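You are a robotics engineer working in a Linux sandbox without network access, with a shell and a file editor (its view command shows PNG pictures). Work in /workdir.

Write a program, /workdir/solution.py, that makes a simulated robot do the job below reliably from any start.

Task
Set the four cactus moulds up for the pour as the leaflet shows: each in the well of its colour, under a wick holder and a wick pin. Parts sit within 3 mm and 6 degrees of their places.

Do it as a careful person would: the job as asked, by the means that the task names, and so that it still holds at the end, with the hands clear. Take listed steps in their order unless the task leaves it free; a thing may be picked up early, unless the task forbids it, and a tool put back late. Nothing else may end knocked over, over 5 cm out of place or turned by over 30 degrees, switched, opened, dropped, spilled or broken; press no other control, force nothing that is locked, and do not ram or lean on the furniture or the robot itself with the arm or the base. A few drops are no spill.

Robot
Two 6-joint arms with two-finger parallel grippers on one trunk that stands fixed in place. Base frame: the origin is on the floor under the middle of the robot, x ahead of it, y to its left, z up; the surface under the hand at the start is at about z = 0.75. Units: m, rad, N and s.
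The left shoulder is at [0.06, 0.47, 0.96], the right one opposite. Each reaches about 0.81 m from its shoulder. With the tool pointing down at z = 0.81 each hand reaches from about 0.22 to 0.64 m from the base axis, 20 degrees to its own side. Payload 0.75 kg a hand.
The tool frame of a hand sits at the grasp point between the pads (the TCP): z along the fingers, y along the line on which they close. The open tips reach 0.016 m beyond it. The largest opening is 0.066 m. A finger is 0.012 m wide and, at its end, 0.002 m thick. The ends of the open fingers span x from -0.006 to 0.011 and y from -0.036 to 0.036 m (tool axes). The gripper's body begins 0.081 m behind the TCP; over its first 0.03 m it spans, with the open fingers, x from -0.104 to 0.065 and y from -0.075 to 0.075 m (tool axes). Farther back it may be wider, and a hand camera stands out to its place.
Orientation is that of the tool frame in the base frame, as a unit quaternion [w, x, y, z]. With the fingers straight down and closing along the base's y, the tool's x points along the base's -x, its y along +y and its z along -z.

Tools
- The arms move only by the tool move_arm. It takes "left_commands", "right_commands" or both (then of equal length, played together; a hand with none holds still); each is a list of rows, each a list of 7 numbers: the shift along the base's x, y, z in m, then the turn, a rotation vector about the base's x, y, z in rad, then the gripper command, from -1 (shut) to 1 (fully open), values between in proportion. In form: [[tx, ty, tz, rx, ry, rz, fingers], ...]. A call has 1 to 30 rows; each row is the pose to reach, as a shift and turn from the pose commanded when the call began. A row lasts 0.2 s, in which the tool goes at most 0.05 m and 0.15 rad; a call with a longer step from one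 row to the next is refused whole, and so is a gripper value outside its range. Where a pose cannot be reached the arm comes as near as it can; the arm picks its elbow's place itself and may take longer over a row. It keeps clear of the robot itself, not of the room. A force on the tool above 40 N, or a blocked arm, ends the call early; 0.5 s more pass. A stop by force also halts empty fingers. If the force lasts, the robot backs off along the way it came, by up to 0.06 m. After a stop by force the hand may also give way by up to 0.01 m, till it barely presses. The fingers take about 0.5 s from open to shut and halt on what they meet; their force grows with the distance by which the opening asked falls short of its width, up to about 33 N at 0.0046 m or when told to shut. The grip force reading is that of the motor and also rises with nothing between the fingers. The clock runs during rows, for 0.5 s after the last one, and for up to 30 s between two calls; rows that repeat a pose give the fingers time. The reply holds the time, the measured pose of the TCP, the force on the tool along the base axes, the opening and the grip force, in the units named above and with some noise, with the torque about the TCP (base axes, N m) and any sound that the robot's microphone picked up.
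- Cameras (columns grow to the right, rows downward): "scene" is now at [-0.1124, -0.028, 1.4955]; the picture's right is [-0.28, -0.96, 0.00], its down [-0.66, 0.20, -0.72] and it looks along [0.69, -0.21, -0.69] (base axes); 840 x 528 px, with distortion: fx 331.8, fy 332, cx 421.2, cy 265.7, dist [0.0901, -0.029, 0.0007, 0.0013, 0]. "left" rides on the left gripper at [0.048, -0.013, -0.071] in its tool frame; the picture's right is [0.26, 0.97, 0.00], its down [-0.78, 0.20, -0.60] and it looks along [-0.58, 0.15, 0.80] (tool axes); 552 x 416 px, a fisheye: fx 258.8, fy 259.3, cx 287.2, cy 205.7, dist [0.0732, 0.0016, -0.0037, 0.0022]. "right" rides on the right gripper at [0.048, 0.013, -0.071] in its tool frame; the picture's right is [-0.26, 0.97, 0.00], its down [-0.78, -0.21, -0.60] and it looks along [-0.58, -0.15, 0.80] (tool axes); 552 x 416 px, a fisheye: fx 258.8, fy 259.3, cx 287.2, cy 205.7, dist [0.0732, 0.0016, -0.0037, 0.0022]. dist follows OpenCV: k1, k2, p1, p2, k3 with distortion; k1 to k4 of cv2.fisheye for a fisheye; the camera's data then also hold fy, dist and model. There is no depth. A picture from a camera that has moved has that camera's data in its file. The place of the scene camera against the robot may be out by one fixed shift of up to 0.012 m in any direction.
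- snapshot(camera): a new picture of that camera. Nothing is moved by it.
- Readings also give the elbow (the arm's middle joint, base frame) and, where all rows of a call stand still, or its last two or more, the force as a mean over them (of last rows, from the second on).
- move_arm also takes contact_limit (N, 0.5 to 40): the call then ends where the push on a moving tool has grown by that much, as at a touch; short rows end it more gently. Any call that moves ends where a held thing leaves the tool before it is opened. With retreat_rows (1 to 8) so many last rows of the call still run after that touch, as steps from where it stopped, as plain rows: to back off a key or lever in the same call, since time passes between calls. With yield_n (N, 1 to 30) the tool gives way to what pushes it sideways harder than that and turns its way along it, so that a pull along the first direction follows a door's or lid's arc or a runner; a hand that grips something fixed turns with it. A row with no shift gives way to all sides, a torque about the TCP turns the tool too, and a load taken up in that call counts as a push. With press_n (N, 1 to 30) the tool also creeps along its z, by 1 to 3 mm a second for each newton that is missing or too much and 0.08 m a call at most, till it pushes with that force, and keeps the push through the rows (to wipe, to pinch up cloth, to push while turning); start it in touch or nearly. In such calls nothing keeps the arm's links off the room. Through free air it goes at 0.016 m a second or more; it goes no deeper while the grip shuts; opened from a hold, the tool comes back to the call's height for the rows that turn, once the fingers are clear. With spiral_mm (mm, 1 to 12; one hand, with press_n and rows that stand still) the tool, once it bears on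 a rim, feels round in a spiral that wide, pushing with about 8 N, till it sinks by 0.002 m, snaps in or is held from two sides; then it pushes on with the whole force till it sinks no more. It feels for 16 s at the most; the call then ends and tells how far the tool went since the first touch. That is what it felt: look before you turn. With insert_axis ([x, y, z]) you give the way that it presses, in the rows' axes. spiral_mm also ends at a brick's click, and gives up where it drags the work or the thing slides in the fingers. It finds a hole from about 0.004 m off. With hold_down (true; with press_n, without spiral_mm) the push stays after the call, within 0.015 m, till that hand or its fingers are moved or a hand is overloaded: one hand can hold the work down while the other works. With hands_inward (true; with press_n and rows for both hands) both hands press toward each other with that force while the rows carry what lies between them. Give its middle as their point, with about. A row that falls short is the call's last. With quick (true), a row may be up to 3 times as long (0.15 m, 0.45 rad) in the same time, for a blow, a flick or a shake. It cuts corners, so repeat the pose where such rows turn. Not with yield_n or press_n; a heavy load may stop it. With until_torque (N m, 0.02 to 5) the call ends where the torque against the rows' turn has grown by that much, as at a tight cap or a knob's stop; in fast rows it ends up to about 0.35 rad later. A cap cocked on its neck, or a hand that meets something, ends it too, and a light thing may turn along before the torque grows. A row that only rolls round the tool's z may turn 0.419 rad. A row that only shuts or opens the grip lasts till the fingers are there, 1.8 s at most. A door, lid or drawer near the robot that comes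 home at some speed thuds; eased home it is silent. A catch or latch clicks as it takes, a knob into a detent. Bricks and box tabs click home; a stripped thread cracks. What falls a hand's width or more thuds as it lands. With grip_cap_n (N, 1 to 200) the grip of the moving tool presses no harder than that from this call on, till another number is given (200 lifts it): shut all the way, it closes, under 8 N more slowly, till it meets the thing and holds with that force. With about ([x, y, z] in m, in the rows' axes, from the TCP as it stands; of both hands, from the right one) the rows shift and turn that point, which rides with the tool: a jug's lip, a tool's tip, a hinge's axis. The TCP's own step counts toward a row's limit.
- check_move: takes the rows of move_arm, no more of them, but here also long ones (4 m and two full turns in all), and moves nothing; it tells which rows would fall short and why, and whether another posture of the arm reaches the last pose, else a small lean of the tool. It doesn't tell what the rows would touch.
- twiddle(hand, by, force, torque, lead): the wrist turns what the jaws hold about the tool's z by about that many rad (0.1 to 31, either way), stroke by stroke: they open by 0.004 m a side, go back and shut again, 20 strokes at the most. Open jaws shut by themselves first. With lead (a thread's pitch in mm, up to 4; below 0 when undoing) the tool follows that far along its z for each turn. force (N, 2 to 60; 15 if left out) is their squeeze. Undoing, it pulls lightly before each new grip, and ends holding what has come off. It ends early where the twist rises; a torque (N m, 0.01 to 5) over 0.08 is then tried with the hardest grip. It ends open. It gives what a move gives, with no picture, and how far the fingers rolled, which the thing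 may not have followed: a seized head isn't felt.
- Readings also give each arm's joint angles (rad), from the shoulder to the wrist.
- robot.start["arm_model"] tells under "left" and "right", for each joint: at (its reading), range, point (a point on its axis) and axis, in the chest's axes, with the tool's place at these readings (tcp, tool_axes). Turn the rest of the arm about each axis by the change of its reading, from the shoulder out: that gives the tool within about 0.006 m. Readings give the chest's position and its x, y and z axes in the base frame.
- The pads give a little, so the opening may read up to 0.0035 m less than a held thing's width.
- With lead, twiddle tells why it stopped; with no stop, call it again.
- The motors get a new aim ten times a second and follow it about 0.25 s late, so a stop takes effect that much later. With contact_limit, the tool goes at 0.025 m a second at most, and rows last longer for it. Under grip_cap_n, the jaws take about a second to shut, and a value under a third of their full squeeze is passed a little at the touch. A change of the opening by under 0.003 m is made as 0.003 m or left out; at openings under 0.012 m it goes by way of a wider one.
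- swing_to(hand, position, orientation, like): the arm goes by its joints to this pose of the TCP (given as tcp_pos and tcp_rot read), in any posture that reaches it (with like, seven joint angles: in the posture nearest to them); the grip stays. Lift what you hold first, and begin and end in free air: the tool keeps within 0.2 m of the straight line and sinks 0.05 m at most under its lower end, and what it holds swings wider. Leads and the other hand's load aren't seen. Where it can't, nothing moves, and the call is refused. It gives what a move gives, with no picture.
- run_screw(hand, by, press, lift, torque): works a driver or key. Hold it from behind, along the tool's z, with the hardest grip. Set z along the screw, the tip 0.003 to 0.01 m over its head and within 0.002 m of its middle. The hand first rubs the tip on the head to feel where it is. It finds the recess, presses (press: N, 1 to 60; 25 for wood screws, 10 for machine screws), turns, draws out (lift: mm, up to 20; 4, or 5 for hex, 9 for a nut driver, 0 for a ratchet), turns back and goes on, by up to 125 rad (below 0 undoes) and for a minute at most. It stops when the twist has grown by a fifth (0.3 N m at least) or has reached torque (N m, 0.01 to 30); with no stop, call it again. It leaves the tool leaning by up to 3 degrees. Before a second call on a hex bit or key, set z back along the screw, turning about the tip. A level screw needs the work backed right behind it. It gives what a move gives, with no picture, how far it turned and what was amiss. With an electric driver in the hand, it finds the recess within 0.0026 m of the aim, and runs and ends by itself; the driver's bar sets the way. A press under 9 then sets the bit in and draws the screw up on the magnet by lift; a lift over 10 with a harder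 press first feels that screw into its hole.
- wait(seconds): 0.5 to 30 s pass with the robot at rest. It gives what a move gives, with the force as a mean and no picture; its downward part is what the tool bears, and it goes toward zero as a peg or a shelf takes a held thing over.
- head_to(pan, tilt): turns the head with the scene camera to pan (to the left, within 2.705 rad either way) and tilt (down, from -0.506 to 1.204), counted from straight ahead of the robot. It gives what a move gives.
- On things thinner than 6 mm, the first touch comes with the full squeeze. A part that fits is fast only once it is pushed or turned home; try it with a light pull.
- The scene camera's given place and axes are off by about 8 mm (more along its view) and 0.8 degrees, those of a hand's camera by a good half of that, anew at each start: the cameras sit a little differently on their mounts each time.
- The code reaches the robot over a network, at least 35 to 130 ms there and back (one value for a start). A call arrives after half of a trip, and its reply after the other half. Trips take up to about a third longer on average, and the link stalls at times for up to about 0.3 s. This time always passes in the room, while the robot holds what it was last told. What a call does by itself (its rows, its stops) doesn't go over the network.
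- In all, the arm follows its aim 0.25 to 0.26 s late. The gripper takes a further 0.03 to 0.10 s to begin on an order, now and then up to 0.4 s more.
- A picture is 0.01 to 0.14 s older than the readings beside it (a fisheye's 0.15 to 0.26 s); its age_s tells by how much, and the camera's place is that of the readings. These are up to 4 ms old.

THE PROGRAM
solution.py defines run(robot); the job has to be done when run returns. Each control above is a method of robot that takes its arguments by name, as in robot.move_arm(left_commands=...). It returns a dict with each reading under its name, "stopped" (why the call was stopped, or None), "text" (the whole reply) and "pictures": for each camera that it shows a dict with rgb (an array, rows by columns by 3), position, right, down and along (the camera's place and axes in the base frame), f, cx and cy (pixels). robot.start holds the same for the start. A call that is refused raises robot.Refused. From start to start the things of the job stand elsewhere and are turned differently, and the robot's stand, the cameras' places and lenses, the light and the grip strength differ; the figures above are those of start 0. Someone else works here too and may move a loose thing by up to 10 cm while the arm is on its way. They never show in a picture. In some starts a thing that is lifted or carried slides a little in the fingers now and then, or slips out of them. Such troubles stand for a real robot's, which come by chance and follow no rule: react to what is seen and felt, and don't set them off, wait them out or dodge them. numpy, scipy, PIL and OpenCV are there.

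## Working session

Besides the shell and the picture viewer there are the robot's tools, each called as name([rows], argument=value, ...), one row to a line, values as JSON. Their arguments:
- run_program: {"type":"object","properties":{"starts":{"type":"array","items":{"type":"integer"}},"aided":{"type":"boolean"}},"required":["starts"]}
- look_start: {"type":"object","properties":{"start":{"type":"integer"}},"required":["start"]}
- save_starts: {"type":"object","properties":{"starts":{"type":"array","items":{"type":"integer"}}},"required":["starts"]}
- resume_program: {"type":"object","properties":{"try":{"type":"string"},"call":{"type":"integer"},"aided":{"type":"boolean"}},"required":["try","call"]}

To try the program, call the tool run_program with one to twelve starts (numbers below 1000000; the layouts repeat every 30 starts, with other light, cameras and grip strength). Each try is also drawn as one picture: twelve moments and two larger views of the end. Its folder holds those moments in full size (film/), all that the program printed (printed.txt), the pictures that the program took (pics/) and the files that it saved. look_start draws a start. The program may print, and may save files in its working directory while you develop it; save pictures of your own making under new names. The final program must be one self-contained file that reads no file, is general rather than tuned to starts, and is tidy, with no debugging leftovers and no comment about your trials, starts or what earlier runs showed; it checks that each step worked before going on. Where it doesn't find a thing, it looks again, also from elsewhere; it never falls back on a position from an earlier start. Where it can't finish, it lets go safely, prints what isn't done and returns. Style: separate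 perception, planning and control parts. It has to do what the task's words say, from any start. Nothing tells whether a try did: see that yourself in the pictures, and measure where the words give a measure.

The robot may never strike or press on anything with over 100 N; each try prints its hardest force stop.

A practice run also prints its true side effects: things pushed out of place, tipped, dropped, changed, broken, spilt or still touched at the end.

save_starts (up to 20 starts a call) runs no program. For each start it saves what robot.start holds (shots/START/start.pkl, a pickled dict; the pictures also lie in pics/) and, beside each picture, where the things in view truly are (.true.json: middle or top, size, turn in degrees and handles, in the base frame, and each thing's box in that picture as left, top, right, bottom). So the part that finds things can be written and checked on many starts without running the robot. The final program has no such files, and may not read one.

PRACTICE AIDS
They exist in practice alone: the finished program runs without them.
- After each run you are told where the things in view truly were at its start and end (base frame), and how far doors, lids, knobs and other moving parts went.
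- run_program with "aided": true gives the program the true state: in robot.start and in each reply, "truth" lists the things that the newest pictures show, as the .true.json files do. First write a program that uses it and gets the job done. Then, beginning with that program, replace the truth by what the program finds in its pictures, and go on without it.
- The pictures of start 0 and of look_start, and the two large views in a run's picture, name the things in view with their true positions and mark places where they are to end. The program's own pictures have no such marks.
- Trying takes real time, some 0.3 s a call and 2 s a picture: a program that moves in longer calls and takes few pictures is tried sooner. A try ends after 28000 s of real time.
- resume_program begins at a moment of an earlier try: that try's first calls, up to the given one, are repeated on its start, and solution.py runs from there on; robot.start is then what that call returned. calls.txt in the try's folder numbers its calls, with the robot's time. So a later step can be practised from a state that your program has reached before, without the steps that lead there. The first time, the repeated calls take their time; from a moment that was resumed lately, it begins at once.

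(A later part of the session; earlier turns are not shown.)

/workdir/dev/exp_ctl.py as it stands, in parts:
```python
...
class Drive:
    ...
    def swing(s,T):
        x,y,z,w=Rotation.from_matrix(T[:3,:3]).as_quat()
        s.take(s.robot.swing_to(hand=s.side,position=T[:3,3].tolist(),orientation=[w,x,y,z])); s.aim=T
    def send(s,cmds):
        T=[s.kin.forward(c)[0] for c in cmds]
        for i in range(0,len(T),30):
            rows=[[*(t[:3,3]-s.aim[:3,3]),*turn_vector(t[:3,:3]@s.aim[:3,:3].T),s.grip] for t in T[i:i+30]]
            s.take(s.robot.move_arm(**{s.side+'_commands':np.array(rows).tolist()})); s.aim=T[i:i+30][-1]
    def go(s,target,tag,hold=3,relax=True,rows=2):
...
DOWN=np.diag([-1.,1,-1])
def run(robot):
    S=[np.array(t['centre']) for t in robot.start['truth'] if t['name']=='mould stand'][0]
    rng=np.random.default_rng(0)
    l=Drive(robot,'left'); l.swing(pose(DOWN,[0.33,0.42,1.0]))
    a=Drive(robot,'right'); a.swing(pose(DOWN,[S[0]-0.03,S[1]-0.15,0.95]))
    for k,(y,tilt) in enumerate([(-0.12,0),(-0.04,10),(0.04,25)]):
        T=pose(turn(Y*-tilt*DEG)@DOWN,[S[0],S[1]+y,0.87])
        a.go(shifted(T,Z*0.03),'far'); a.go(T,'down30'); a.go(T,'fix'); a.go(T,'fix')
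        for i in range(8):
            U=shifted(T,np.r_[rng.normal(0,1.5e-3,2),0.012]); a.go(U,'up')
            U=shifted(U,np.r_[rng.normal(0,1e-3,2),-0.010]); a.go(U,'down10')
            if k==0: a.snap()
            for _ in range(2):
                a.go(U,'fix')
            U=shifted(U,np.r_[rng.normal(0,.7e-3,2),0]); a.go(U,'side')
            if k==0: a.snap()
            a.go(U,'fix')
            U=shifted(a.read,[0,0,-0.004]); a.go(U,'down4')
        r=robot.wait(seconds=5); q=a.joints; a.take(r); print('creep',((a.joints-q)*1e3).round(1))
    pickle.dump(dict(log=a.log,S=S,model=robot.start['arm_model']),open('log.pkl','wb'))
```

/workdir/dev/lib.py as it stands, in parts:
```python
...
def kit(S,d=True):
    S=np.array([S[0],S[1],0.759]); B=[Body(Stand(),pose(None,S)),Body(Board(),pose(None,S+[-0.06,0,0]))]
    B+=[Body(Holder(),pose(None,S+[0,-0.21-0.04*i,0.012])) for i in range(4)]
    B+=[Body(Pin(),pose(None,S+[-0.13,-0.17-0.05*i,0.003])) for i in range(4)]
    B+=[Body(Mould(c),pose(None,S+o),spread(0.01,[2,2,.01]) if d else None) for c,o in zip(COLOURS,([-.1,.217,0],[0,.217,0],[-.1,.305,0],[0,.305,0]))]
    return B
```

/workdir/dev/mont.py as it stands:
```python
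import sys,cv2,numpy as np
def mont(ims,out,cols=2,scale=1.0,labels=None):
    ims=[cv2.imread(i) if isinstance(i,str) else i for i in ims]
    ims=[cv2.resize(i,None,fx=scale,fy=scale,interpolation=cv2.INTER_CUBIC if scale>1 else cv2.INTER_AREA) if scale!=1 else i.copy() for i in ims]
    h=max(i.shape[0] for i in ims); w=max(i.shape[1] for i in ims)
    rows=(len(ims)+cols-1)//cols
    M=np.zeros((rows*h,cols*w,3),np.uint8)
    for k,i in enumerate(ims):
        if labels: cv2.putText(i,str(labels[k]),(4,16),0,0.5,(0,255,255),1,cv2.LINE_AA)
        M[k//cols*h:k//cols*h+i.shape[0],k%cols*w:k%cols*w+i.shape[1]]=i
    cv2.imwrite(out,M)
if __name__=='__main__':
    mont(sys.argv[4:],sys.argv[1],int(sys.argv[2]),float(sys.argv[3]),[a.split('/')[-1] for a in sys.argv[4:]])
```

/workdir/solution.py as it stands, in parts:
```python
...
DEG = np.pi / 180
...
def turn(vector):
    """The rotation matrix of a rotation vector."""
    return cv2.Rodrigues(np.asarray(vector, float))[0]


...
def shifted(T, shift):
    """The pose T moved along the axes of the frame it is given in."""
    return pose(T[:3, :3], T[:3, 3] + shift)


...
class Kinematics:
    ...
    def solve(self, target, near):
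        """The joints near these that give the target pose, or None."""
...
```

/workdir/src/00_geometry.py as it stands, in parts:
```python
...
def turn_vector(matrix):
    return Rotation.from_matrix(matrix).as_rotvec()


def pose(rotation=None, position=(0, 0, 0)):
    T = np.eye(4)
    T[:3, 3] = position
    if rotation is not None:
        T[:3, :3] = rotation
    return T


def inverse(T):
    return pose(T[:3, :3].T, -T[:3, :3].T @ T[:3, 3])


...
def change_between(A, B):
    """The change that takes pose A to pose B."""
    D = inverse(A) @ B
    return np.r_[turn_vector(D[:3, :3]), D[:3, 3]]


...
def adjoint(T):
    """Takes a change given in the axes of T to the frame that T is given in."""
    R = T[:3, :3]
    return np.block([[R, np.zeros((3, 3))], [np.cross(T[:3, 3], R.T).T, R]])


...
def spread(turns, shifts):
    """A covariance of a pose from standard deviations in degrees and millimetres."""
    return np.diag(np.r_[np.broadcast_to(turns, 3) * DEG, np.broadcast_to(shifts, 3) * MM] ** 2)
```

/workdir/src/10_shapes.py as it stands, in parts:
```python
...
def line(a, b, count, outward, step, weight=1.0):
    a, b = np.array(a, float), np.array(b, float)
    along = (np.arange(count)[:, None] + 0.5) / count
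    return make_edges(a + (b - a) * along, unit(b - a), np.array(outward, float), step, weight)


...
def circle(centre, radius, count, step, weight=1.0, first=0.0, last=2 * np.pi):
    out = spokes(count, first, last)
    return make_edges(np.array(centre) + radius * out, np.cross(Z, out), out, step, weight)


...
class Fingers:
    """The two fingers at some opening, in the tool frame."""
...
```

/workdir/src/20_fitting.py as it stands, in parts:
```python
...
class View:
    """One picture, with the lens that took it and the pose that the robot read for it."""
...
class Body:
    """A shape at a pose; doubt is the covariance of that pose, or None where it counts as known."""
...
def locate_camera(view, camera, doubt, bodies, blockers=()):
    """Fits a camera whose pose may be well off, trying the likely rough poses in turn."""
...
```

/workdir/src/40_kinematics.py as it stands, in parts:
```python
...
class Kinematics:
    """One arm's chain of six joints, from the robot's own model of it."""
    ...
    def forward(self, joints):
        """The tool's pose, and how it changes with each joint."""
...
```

```bash
cd /workdir; cat > dev/plot.py <<'E'
import cv2,numpy as np
COL=[(0,0,220),(0,150,0),(220,0,0),(0,140,200),(180,0,180),(150,150,0),(0,0,0)]
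def plot(series,title='',w=900,h=280,ylim=None,x=None):
    im=np.full((h,w,3),255,np.uint8); A=np.concatenate([np.ravel(s) for s in series]); lo,hi=ylim or (A.min(),A.max()); hi=max(hi,lo+1e-9)
    st=10**np.floor(np.log10((hi-lo)/2)); st*=2 if (hi-lo)/st>10 else 1
    Yp=lambda v:int(h-10-(v-lo)/(hi-lo)*(h-20))
    for g in np.arange(np.ceil(lo/st)*st,hi,st):
        cv2.line(im,(35,Yp(g)),(w,Yp(g)),(220,220,220)); cv2.putText(im,'%g'%round(g,4),(0,Yp(g)+4),0,0.4,(0,0,0))
    for k,s in enumerate(series):
        xs=np.linspace(0,1,len(s)) if x is None else (np.array(x)-np.min(x))/np.ptp(x)
        P=[(int(40+a*(w-50)),Yp(v)) for a,v in zip(xs,s)]
        if x is None:
            for a,b in zip(P,P[1:]): cv2.line(im,a,b,COL[k%7],1,cv2.LINE_AA)
        for a in P: cv2.circle(im,a,2,COL[k%7],-1)
    cv2.putText(im,title,(60,15),0,0.5,(0,0,0)); return im
E
cat > dev/st_an.py <<'E'
exec(open('/workdir/dev/lib.py').read())
from plot import plot
D=pickle.load(open('runs/008_start0/log.pkl','rb')); L=D['log']; K=Kinematics(D['model']['right'],pose(None,[0,0,.96]))
bias=np.mean([e['raw']-e['q'] for e in L],0)
def fuse(e):
    T,Jm=K.forward(e['q']); W=np.r_[[1/0.6e-3]*3,[1/0.04e-3]*3]
    A=np.vstack([Jm*W[:,None],np.eye(6)/0.55e-3]); b=np.r_[np.zeros(6),(e['raw']-bias-e['q'])/0.55e-3]
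    return e['q']+np.linalg.lstsq(A,b,rcond=None)[0]
ims=[]
for j in (0,1,2,4,3,5):
    E=[e for e in L if e['j']==j and e['tag']!='still']
    Q=np.array([fuse(e) for e in E]); C=np.array([e['c'] for e in E])
    ims.append(plot([(Q[:,j]-C[:,j])*1e3]+[(Q[:,k]-Q[0,k])*1e3 for k in range(6) if k!=j],'joint %d: e (red), others moved'%j))
    ims.append(plot([(Q[:,j]-Q[0,j])*1e3,(C[:,j]-Q[0,j])*1e3],'q (red), cmd'))
mont(ims,'v/a.png',2)
E
python3 dev/st_an.py
```

```text
(no output)
```

View /workdir/v/a.png

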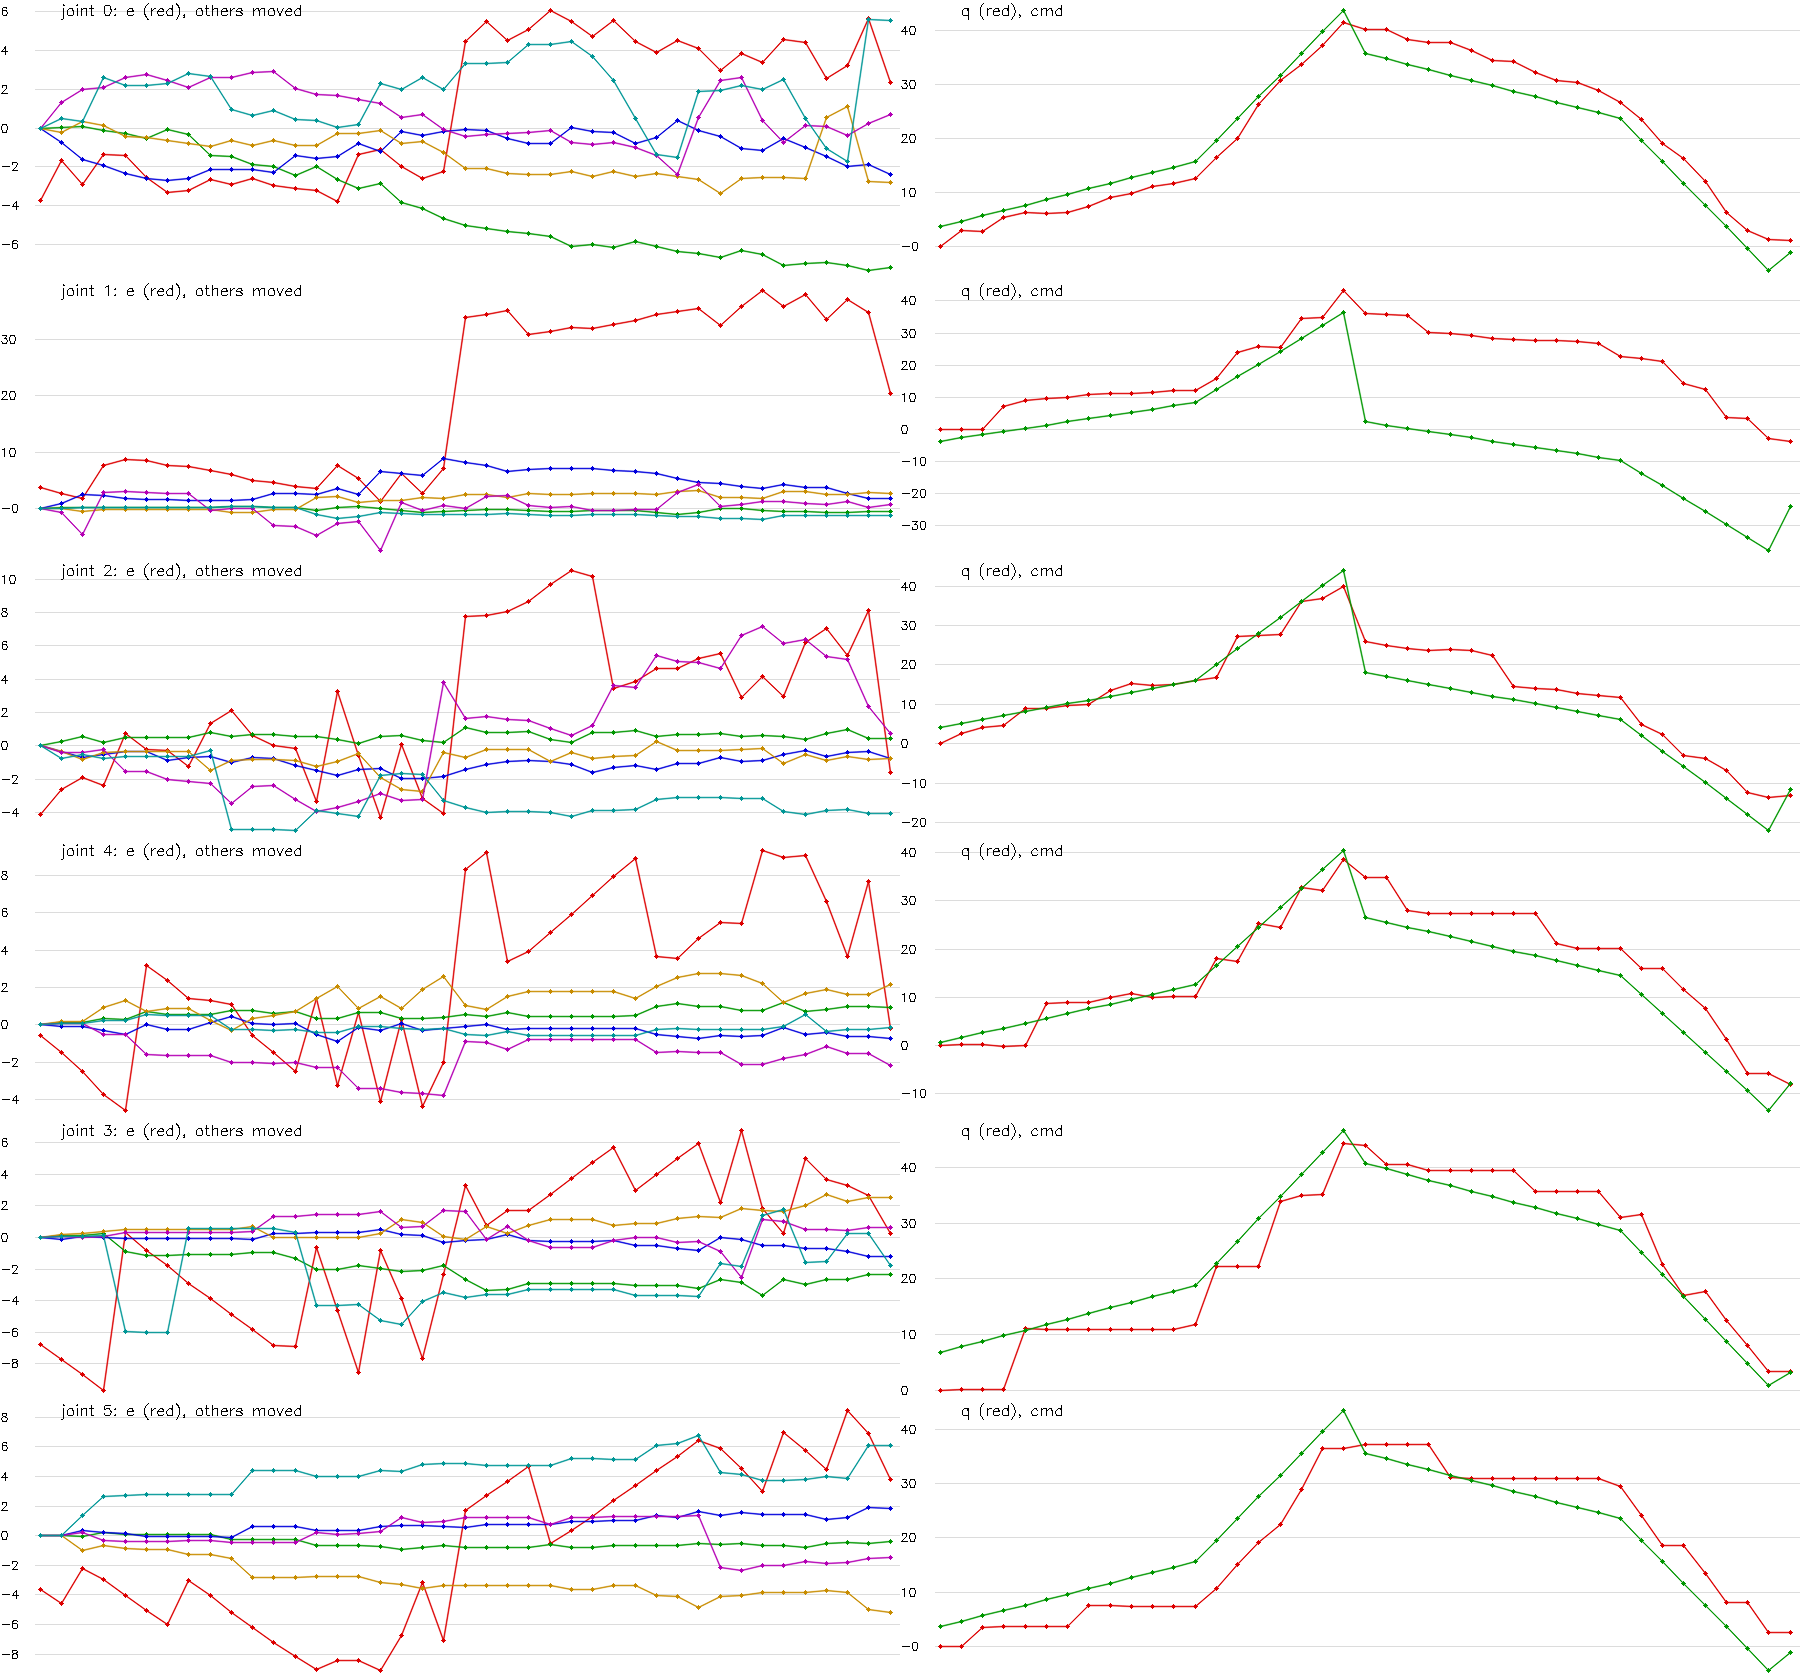

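```bash
cd /workdir; cat > dev/st_an2.py <<'E'
exec(open('/workdir/dev/st_an.py').read().split('ims=[]')[0])
ims=[]
for j in (0,1,2,4,3,5):
    E=[e for e in L if e['j']==j and e['tag']!='still']
    Q=np.array([fuse(e) for e in E]); C=np.array([e['c'] for e in E]); tau=[]
    for e in E:
        T,Jm=K.forward(e['q']); R=T[:3,:3]; tau.append(Jm.T@np.r_[R.T@e['m'],R.T@e['f']])
    tau=np.array(tau); ee=(Q-C)[:,j]*1e3
    k=np.polyfit(ee,tau[:,j],1); print(j,'Nm/rad',k[0]*1e3,'zero at',-k[1]/k[0])
    ims.append(plot([ee,(tau[:,j]-k[1])/k[0]],'joint %d: e (red), from torque'%j))
mont(ims,'v/a.png',2)
E
python3 dev/st_an2.py
```

```text
0 Nm/rad -0.17846964364511092 zero at -12.084948851432792
1 Nm/rad 25.805886179631226 zero at 16.29598360551884
2 Nm/rad 116.57141800766493 zero at 1.9989142848491026
4 Nm/rad 35.274293359860806 zero at 3.0255379124276494
3 Nm/rad 0.45216265568670955 zero at -24.577759017351344
5 Nm/rad 1.0618639210822112 zero at 3.861087558508863
```

View /workdir/v/a.png

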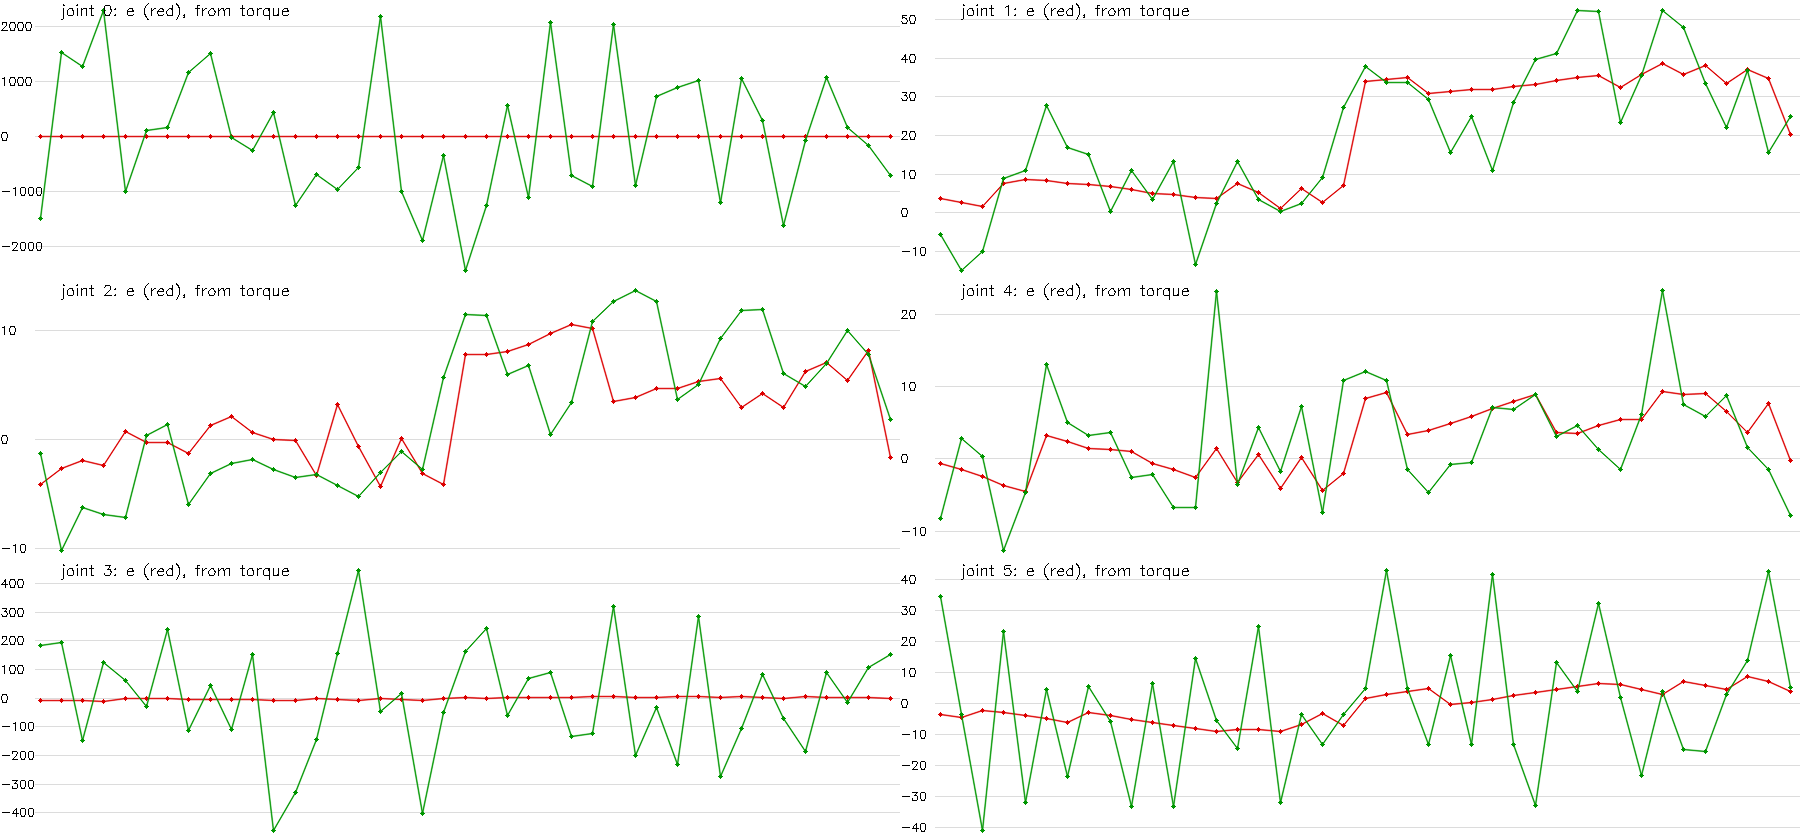

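```bash
cd /workdir; python3 - <<'E'
s=open('/workdir/dev/exp_ctl.py').read()
s=s[:s.index('def run(robot)')]+'''def run(robot):
    S=[np.array(t['centre']) for t in robot.start['truth'] if t['name']=='mould stand'][0]
    l=Drive(robot,'left'); l.swing(pose(DOWN,[0.33,0.42,1.0]))
    T=pose(turn(Y*-10*DEG)@DOWN,[S[0],S[1]-0.06,0.88])
    a=Drive(robot,'right'); a.swing(T); log=[]; rng=np.random.default_rng(0)
    dd=np.array([3,15,8,2,3,3])*1e-3
    for name,h,extra,n in [('h12 n1',12,0,1),('h12 n2',12,0,2),('h12 n5',12,0,5),('h12x n1',12,1,1),('h12x n2',12,1,2),('h12x n5',12,1,5),('h6x n1',6,1,1),('h25x n2',25,1.5,2),('h25 n3',25,0,3),('h12xx n1',12,2,1)]:
        for i in range(10):
            U=shifted(T,rng.normal(0,1e-3,3)); q=a.kin.solve(U,a.joints); qu=a.kin.solve(shifted(U,Z*h*1e-3),q)
            back=qu-q+extra*np.array([5,0,0,-12,0,10])*1e-3; sg=np.sign(back)*(np.abs(back)>2e-3)
            top=q+back+2*dd*sg; mid=q+back
            a.send([(top+q)/2,top,top,mid]+[mid+(q-mid)*(k+1)/n for k in range(n)]+[q])
            log.append(dict(tag=name,c=q,q=a.joints,raw=a.raw,read=a.read,U=U))
    pickle.dump(dict(log=log,S=S,model=robot.start['arm_model']),open('log.pkl','wb'))
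    np.set_printoptions(precision=2,suppress=True,linewidth=200)
    for tag in dict.fromkeys(e['tag'] for e in log):
        E=[e for e in log if e['tag']==tag]
        print(tag,'pos sd',np.std([e['read'][:3,3]-e['U'][:3,3] for e in E],0)*1e3,'e sd',np.std([e['raw']-e['c'] for e in E],0)*1e3,'mean',np.mean([e['raw']-e['c'] for e in E],0)*1e3)
'''
open('/workdir/dev/exp_sk.py','w').write(s)
E
cat src/00*.py src/40*.py dev/exp_sk.py > solution.py
```

```text
(no output)
```

run_program(starts=[0], aided=true)

```text
start 0: the program ran to its end; ended at 208 s after 102 calls; force stops 0; side effects: none; picture: runs/009_start0/film.png
truly, at the start (base frame, m): pink cactus mould middle [0.415, 0.235, 0.779], turned -90.0 degrees; three-hole wick holder middle [0.415, -0.28, 0.773], turned -90.0 degrees; wick pin middle [0.285, -0.24, 0.792], turned -90.0 degrees; blue cactus mould middle [0.315, 0.235, 0.779], turned -90.0 degrees; three-hole wick holder middle [0.415, -0.32, 0.773], turned -90.0 degrees; wick pin middle [0.285, -0.29, 0.792], turned -90.0 degrees; yellow cactus mould middle [0.415, 0.147, 0.779], turned -90.0 degrees; three-hole wick holder middle [0.415, -0.36, 0.773], turned -90.0 degrees; wick pin middle [0.285, -0.34, 0.792], turned -90.0 degrees; purple cactus mould middle [0.315, 0.147, 0.779], turned -90.0 degrees; three-hole wick holder middle [0.415, -0.4, 0.773], turned -90.0 degrees; wick pin middle [0.285, -0.39, 0.792], turned -90.0 degrees; cactus mould board middle [0.355, -0.07, 0.778], turned -90.0 degrees; mould stand middle [0.415, -0.07, 0.789], turned -90.0 degrees; seven-cup succulent mould middle [0.561, -0.113, 0.836], turned -80.0 degrees; kitchen scale tare button middle [0.539, 0.02, 0.769], slid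 to -0.0 (shut 0.0, open 0.002)
truly, at the end (base frame, m): pink cactus mould middle [0.415, 0.235, 0.779], turned -90.0 degrees; three-hole wick holder middle [0.415, -0.28, 0.773], turned -90.0 degrees; wick pin middle [0.285, -0.24, 0.792], turned -90.0 degrees; blue cactus mould middle [0.315, 0.235, 0.779], turned -90.0 degrees; three-hole wick holder middle [0.415, -0.32, 0.773], turned -90.0 degrees; wick pin middle [0.285, -0.29, 0.792], turned -90.0 degrees; yellow cactus mould middle [0.415, 0.147, 0.779], turned -90.0 degrees; three-hole wick holder middle [0.415, -0.36, 0.773], turned -90.0 degrees; wick pin middle [0.285, -0.34, 0.792], turned -90.0 degrees; purple cactus mould middle [0.315, 0.147, 0.779], turned -90.0 degrees; three-hole wick holder middle [0.415, -0.4, 0.773], turned -90.0 degrees; wick pin middle [0.285, -0.39, 0.792], turned -90.0 degrees; mould stand middle [0.415, -0.07, 0.789], turned -90.0 degrees; cactus mould board middle [0.355, -0.07, 0.778], turned -90.0 degrees; seven-cup succulent mould middle [0.561, -0.113, 0.836], turned -80.0 degrees; tool case lid middle [0.623, -0.125, 0.815], turned to -0.0 degrees (shut 0.0, open 100.0)
truly, parts that move: kitchen scale tare button slides from 0 (shut) to 2 (open) mm: -0 at the start, -0 to -0 on the way, -0 at the end; tool case lid turns from 0 (shut) to 100 (open) degrees: -0 at the start, -0 to -0 on the way, -0 at the end
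h12 n1 pos sd [0.55 0.63 0.58] e sd [1.28 2.46 3.55 1.72 4.6  3.33] mean [-1.29  1.41  6.42 -0.1  -1.1  -1.42]
h12 n2 pos sd [0.71 0.47 0.85] e sd [1.61 1.76 2.45 1.83 2.55 3.99] mean [ 0.03  3.99  2.48  0.87  2.49 -0.35]
h12 n5 pos sd [0.31 0.51 0.67] e sd [0.98 1.65 2.37 1.17 1.81 2.69] mean [ 0.02  3.34  4.24 -0.34 -0.39  0.57]
h12x n1 pos sd [0.44 0.55 0.63] e sd [1.25 2.43 2.77 0.74 2.14 1.37] mean [ 0.67  4.75  0.46 -1.11  5.62  3.11]
h12x n2 pos sd [0.57 0.67 0.42] e sd [2.32 1.75 3.68 3.74 3.82 3.81] mean [ 2.12  5.78  0.17 -2.94  4.45  5.27]
h12x n5 pos sd [0.39 0.53 0.51] e sd [1.42 1.99 2.51 1.8  2.82 2.24] mean [ 2.88  5.94  0.4  -5.27  3.58  5.5 ]
h6x n1 pos sd [0.55 0.83 0.4 ] e sd [2.33 2.51 4.48 1.98 4.02 3.02] mean [ 0.96  4.12  1.41 -2.41  3.69  3.99]
h25x n2 pos sd [0.64 0.55 0.97] e sd [1.55 1.64 3.75 2.05 4.55 3.71] mean [ 2.5   5.09  0.33 -5.55  4.42  4.83]
h25 n3 pos sd [0.61 0.62 0.72] e sd [0.92 1.96 3.21 2.61 3.37 3.83] mean [-0.71  5.68  1.41  2.68  0.27 -3.8 ]
h12xx n1 pos sd [0.58 0.55 0.76] e sd [1.18 2.48 4.21 1.5  4.05 2.52] mean [ 1.78  7.84 -2.24 -2.33  5.53  2.78]
```

```bash
cd /workdir; cat > dev/sk_an.py <<'E'
exec(open('/workdir/dev/st_an.py').read().split('ims=[]')[0].replace('008_start0','009_start0'))
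E=[e for e in L if 'x' in e['tag']]
Q=np.array([fuse(e) for e in E]); C=np.array([e['c'] for e in E])
ims=[]
for j in range(6):
    ims.append(plot([(Q[:,j]-C[:,j].mean())*1e3],'joint %d q vs cmd range %.1f'%(j,np.ptp(C[:,j])*1e3),600,400,x=C[:,j]))
e=(Q-C)*1e3
print(np.corrcoef(e.T).round(2)); 
P=np.array([change_between(a['U'],K.forward(q)[0]) for a,q in zip(E,Q)])*1e3
print(np.corrcoef(P.T).round(2),P.std(0))
w,v=np.linalg.eigh(np.cov(e.T)); print(np.sqrt(w)); print(v.T)
mont(ims,'v/a.png',3)
E
python3 dev/sk_an.py
```

```text
[[ 1.   -0.03 -0.06 -0.7   0.04  0.73]
 [-0.03  1.   -0.8   0.09  0.49 -0.17]
 [-0.06 -0.8   1.   -0.07 -0.85  0.03]
 [-0.7   0.09 -0.07  1.    0.07 -0.61]
 [ 0.04  0.49 -0.85  0.07  1.   -0.01]
 [ 0.73 -0.17  0.03 -0.61 -0.01  1.  ]]
[[ 1.   -0.03 -0.21 -0.12  0.09 -0.  ]
 [-0.03  1.    0.17 -0.17 -0.2   0.24]
 [-0.21  0.17  1.   -0.09 -0.03 -0.26]
 [-0.12 -0.17 -0.09  1.    0.11 -0.03]
 [ 0.09 -0.2  -0.03  0.11  1.   -0.09]
 [-0.    0.24 -0.26 -0.03 -0.09  1.  ]] [1.87 2.19 2.23 0.54 0.66 0.72]
[0.74 0.99 1.71 2.13 3.96 5.42]
[[ 0.07  0.6   0.67  0.07  0.42  0.06]
 [ 0.91 -0.08 -0.02  0.29 -0.02 -0.27]
 [-0.05  0.17 -0.12  0.73 -0.25  0.6 ]
 [-0.09 -0.69  0.19  0.28  0.62  0.15]
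 [ 0.38 -0.05 -0.06 -0.54  0.08  0.74]
 [-0.    0.36 -0.7   0.06  0.61 -0.06]]
```

View /workdir/v/a.png

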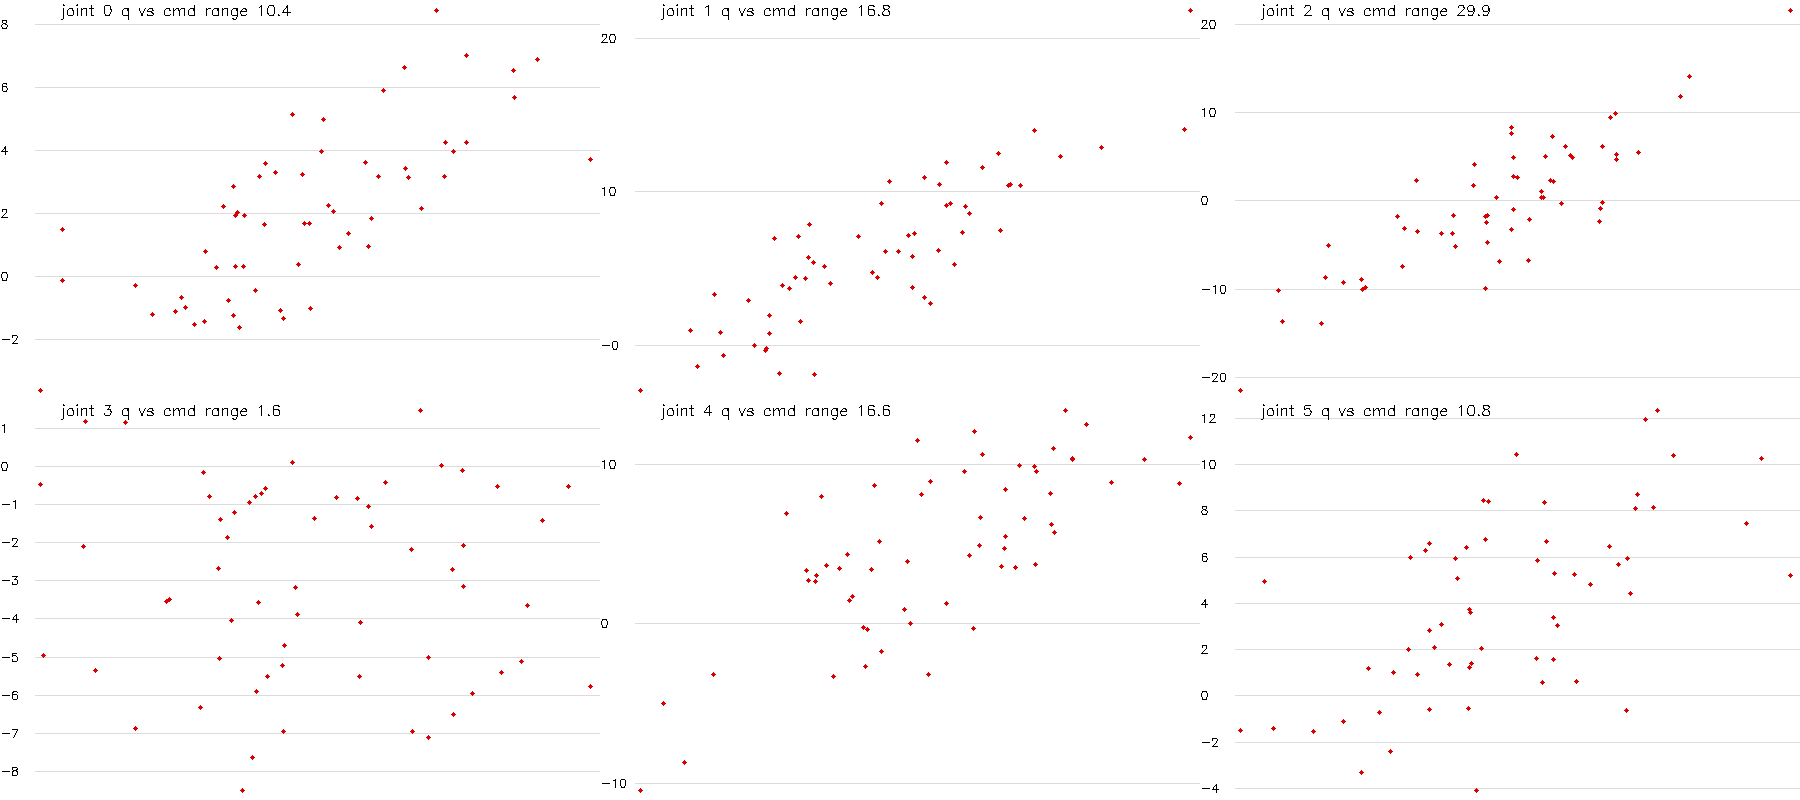

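```bash
cd /workdir; cat > dev/sk_an2.py <<'E'
exec(open('/workdir/dev/st_an.py').read().split('ims=[]')[0].replace('008_start0','009_start0'))
E=L
U=np.array([e['U'][:3,3] for e in E])*1e3; P=np.array([e['read'][:3,3] for e in E])*1e3
R=np.array([turn_vector(e['read'][:3,:3]@e['U'][:3,:3].T) for e in E])*1e3
err=P-U
tags=np.array([e['tag'] for e in E])
for t in set(tags): err[tags==t]-=err[tags==t].mean(0); R[tags==t]-=R[tags==t].mean(0)
ims=[plot([err[:,k]],'err vs cmd axis %d range %.1f'%(k,np.ptp(U[:,k])),600,350,x=U[:,k]) for k in range(3)]
ims+=[plot([err[:,k]],'err in time',600,350) for k in range(3)]
ims+=[plot([R[:,k]],'rot err in time',600,350) for k in range(3)]
d=np.linalg.norm(U[:,None]-U[None],axis=2); iu=np.triu_indices(len(U),1)
for lo,hi in ((0,.4),(.4,.7),(.7,1),(1,1.5),(1.5,2.5),(2.5,5)):
    m=(d[iu]>lo)&(d[iu]<=hi); print(lo,hi,m.sum(),(err[iu[0][m]]*err[iu[1][m]]).mean(0),(R[iu[0][m]]*R[iu[1][m]]).mean(0))
mont(ims,'v/a.png',3)
E
python3 dev/sk_an2.py
```

```text
0 0.4 18 [0.05 0.   0.03] [0.27 0.68 0.8 ]
0.4 0.7 123 [-0.07 -0.04 -0.06] [ 0.1  -0.38 -0.89]
0.7 1 209 [ 0.01  0.02 -0.01] [-0.39  0.14  0.7 ]
1 1.5 665 [ 0.   -0.    0.01] [-0.21  0.06 -0.03]
1.5 2.5 1940 [-0.   -0.   -0.01] [ 0.03 -0.01  0.07]
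2.5 5 1958 [-0. -0. -0.] [-0.01 -0.09 -0.25]
```

View /workdir/v/a.png

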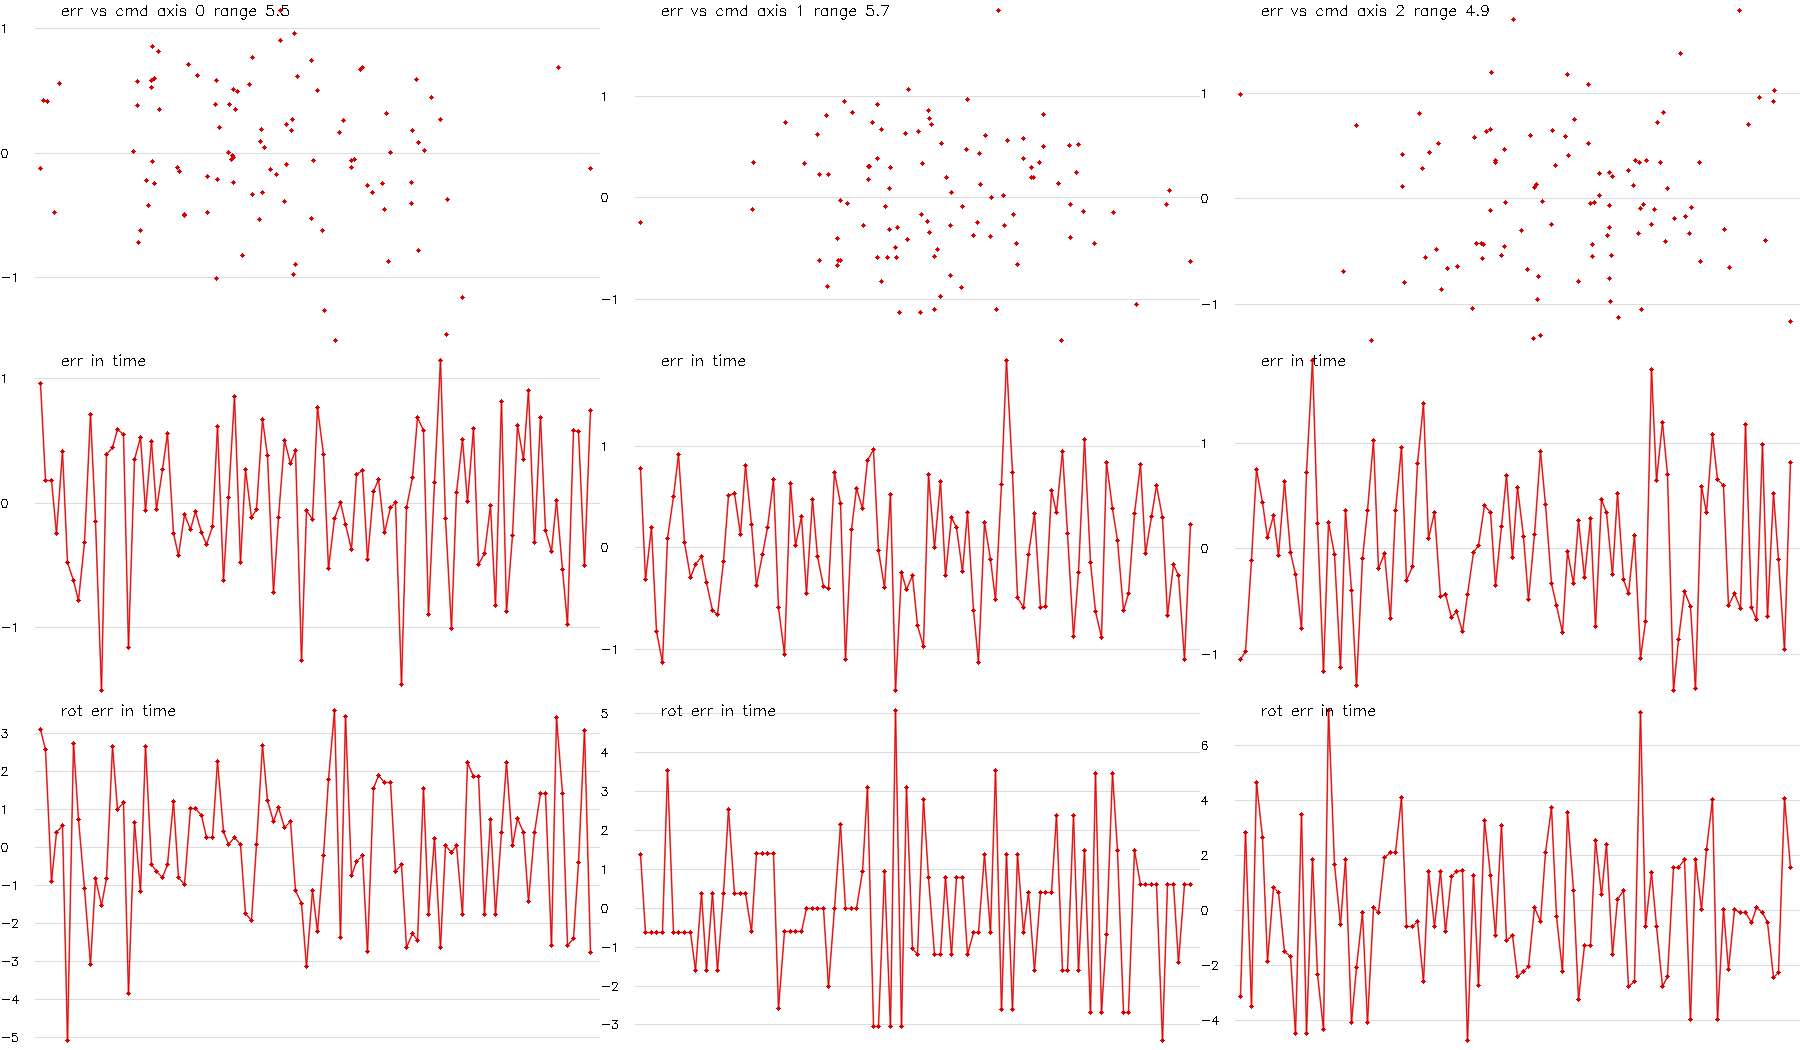

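```bash
cd /workdir; cat > dev/bl.py <<'E'
exec(open('/workdir/dev/lib.py').read())
_,MNT=pickle.load(open('dev/fing1.pkl','rb')); NOM=pickle.load(open('dev/fing.pkl','rb'))[1]
for s in (0,3):
    D=pickle.load(open(f'runs/007_start{s}/log.pkl','rb')); B=kit(D['S'],False); M=MNT[s,'right']; first=None; rows=[]
    for e in D['log']:
        if 'pic' not in e: continue
        v=View(e['pic']); tool=v.read@inverse(NOM['right']); cam=tool@M
        doubt=adjoint(inverse(M))@spread(3.5,7)@adjoint(inverse(M)).T
        if first is None: first=locate_camera(v,cam,doubt,B,[Body(Fingers(0.066),tool)]).camera@inverse(cam)
        r=fit(v,first@cam,doubt,B,[Body(Fingers(0.066),first@tool)],None,(4,2,1.5,1.5))
        true=r.camera@inverse(M)
        rows.append(np.r_[(true[:3,3]-e['read'][:3,3])*1e3,(true[:3,3]-tool[:3,3])*1e3,(e['read'][:3,3]-e['target'][:3,3])*1e3,turn_vector(true[:3,:3]@tool[:3,:3].T)*1e3])
    rows=np.array(rows); rows[:,:6]-=rows[:,:6].mean(0); rows[:,9:]-=rows[:,9:].mean(0); print(rows); print(rows.std(0))
print(e['pic']['position'],e['pic']['right'])
E
python3 dev/bl.py
```

```text
[[ 0.14  0.17  0.05  0.13  0.01 -0.04  1.17  0.99  0.2   1.21 -1.86 -0.04]
 [ 0.03 -0.23 -0.03 -0.03 -0.05 -0.11  0.55  0.84  0.2  -0.77  1.26 -0.03]
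 [ 0.01 -0.04  0.01  0.19 -0.13  0.09  1.25 -0.06  1.    0.65 -0.21  0.17]
 [-0.1  -0.04  0.11 -0.06 -0.19  0.14  1.18  0.82  0.7  -0.53  0.32  0.09]
 [-0.07  0.12  0.03 -0.05  0.24  0.07  0.93  0.66  0.9   0.72 -0.43  0.33]
 [-0.24 -0.19  0.08 -0.42 -0.17 -0.09 -0.19  0.48 -1.   -2.52  2.42 -1.27]
 [-0.11 -0.05 -0.1  -0.02 -0.3   0.04 -1.89  0.17  1.7  -0.68  0.98 -0.55]
 [-0.1   0.02  0.08  0.15  0.08  0.04  1.08  0.02  0.1  -0.38  1.    0.09]
 [-0.08  0.25 -0.11 -0.27  0.29 -0.04  0.09 -0.82  1.    1.55  0.59  2.6 ]
 [-0.01 -0.19  0.01  0.12  0.02 -0.07  0.21  0.73 -0.5  -0.43 -0.75  1.44]
 [-0.11 -0.04 -0.08  0.01  0.13 -0.03  0.67  0.57 -0.3   0.43 -0.07 -0.93]
 [ 0.17  0.12  0.    0.13  0.14  0.02 -0.78 -0.18 -1.2   0.52 -1.55 -0.59]
 [ 0.12  0.25  0.14  0.    0.08  0.07  0.2   0.6  -1.3  -0.31 -0.72 -0.71]
 [ 0.06 -0.06 -0.05  0.01 -0.02 -0.13  0.18  0.24  0.   -0.04  0.23 -0.45]
 [ 0.16 -0.12 -0.01  0.04 -0.09  0.03  1.32  1.44 -1.2   0.35 -0.21 -0.01]
 [ 0.14  0.02 -0.13  0.04 -0.06  0.   -0.2  -0.13  0.    0.23 -1.02 -0.13]]
[0.12 0.14 0.08 0.15 0.15 0.08 0.83 0.54 0.87 0.92 1.07 0.9 ]
[[ 0.12  0.15  0.11 -0.04 -0.08 -0.06 -0.03  0.69  0.3  -0.11 -0.54 -0.  ]
 [-0.21 -0.09 -0.04 -0.2  -0.03 -0.05  0.15  0.84  0.8  -0.73  0.32  0.2 ]
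 [-0.11  0.11  0.04  0.12  0.32  0.11  1.95 -0.06  0.6   0.71  0.33  0.66]
 [ 0.1   0.17  0.12 -0.05  0.01  0.   -1.62 -1.18 -1.5   0.17 -0.3  -0.27]
 [-0.16 -0.07 -0.28  0.12 -0.17 -0.2  -0.97  0.16  0.4   0.25 -0.58 -0.29]
 [ 0.18  0.01 -0.01  0.02  0.04 -0.2   0.51  0.38  0.4  -0.16  0.08  0.26]
 [-0.27  0.18  0.06 -0.11  0.    0.09  1.11  1.07  1.    0.58 -1.81  0.02]
 [ 0.01  0.02  0.05 -0.02 -0.23  0.03 -0.62 -0.48 -0.4  -0.41 -0.37 -0.32]
 [-0.08 -0.21 -0.03 -0.24  0.02  0.06 -0.41  0.58  0.2   0.41  0.13  0.35]
 [-0.52 -0.19 -0.15 -0.48 -0.28  0.04 -0.09  0.13  0.5  -1.79  2.98 -0.14]
 [ 0.6  -0.33  0.11  0.56  0.24 -0.29 -0.63  0.27 -0.3   0.91 -0.1  -0.84]
 [-0.05  0.09 -0.02  0.24  0.    0.06 -0.58 -0.38  0.4   0.02  0.49 -0.24]
 [ 0.07 -0.1   0.02 -0.02  0.15  0.03  0.6   0.4  -0.3   0.11 -0.09  0.23]
 [ 0.27  0.11  0.09  0.21 -0.05 -0.01 -1.12 -0.26 -0.1  -0.16  0.39 -0.15]
 [ 0.03  0.17 -0.16  0.    0.03  0.12  0.52  0.14  1.    0.04 -0.27  0.26]
 [ 0.04  0.    0.09 -0.11  0.02  0.27 -1.8  -0.03 -0.8   0.16 -0.65  0.25]]
[0.24 0.15 0.11 0.22 0.15 0.13 0.96 0.54 0.65 0.61 0.94 0.35]Traceback (most recent call last):
  File "/workdir/dev/bl.py", line 14, in <module>
    print(e['pic']['position'],e['pic']['right'])
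          ~^^^^^^^
KeyError: 'pic'
```

```bash
cd /workdir; python3 - <<'E'
s=open('/workdir/dev/exp_ctl.py').read()
s=s.replace("def send(s,cmds):","def send(s,cmds,**kw):").replace("np.array(rows).tolist()}))","np.array(rows).tolist()},**kw))")
s=s[:s.index('def run(robot)')]+'''def run(robot):
    S=[np.array(t['centre']) for t in robot.start['truth'] if t['name']=='mould stand'][0]
    l=Drive(robot,'left'); l.swing(pose(DOWN,[0.33,0.42,1.0]))
    T=pose(turn(Y*-10*DEG)@DOWN,[S[0],S[1]-0.06,0.88])
    a=Drive(robot,'right'); a.swing(T); log=[]; rng=np.random.default_rng(0)
    dd=np.array([3,15,8,2,3,3])*1e-3
    for name in ['same','same hold','swing same','swing','tiny','limit','slowend','quick','split','split same']:
        for i in range(10):
            U=shifted(T,rng.normal(0,1e-3,3)*('same' not in name)); q=a.kin.solve(U,a.joints); qu=a.kin.solve(shifted(U,Z*12*1e-3),q)
            back=qu-q+np.array([5,0,0,-12,0,10])*1e-3; sg=np.sign(back)*(np.abs(back)>2e-3)
            top=q+back+2*dd*sg; mid=q+back; up=[(top+q)/2,top,top,mid]
            if name=='same': a.send(up+[(mid+q)/2,q,q])
            if name=='same hold': a.send(up+[(mid+q)/2,q]+[q]*10)
            if 'swing' in name: a.send(up); a.swing(U)
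            if name=='tiny': a.send(up+[(mid+q)/2,q]+[q+rng.normal(0,2e-4,6) for _ in range(8)]+[q])
            if name=='limit': a.send(up); a.send([(mid+q)/2,q,q],contact_limit=40)
            if name=='slowend': a.send(up+[q+back*0.65**k for k in range(1,12)]+[q])
            if name=='quick': a.send(up+[q,q],quick=True)
            if 'split' in name: a.send(up); a.send([q])
            log.append(dict(tag=name,c=q,q=a.joints,raw=a.raw,read=a.read,U=U,t=a.reply['t']))
    pickle.dump(dict(log=log,S=S,model=robot.start['arm_model']),open('log.pkl','wb'))
    np.set_printoptions(precision=2,suppress=True,linewidth=200)
    for tag in dict.fromkeys(e['tag'] for e in log):
        E=[e for e in log if e['tag']==tag]
        print(tag,'pos sd',np.std([e['read'][:3,3]-e['U'][:3,3] for e in E],0)*1e3,'e sd',np.std([e['raw']-e['c'] for e in E],0)*1e3,'mean',np.mean([e['raw']-e['c'] for e in E],0)*1e3)
'''
open('/workdir/dev/exp_sk2.py','w').write(s)
E
cat src/00*.py src/40*.py dev/exp_sk2.py > solution.py
```

```text
(no output)
```

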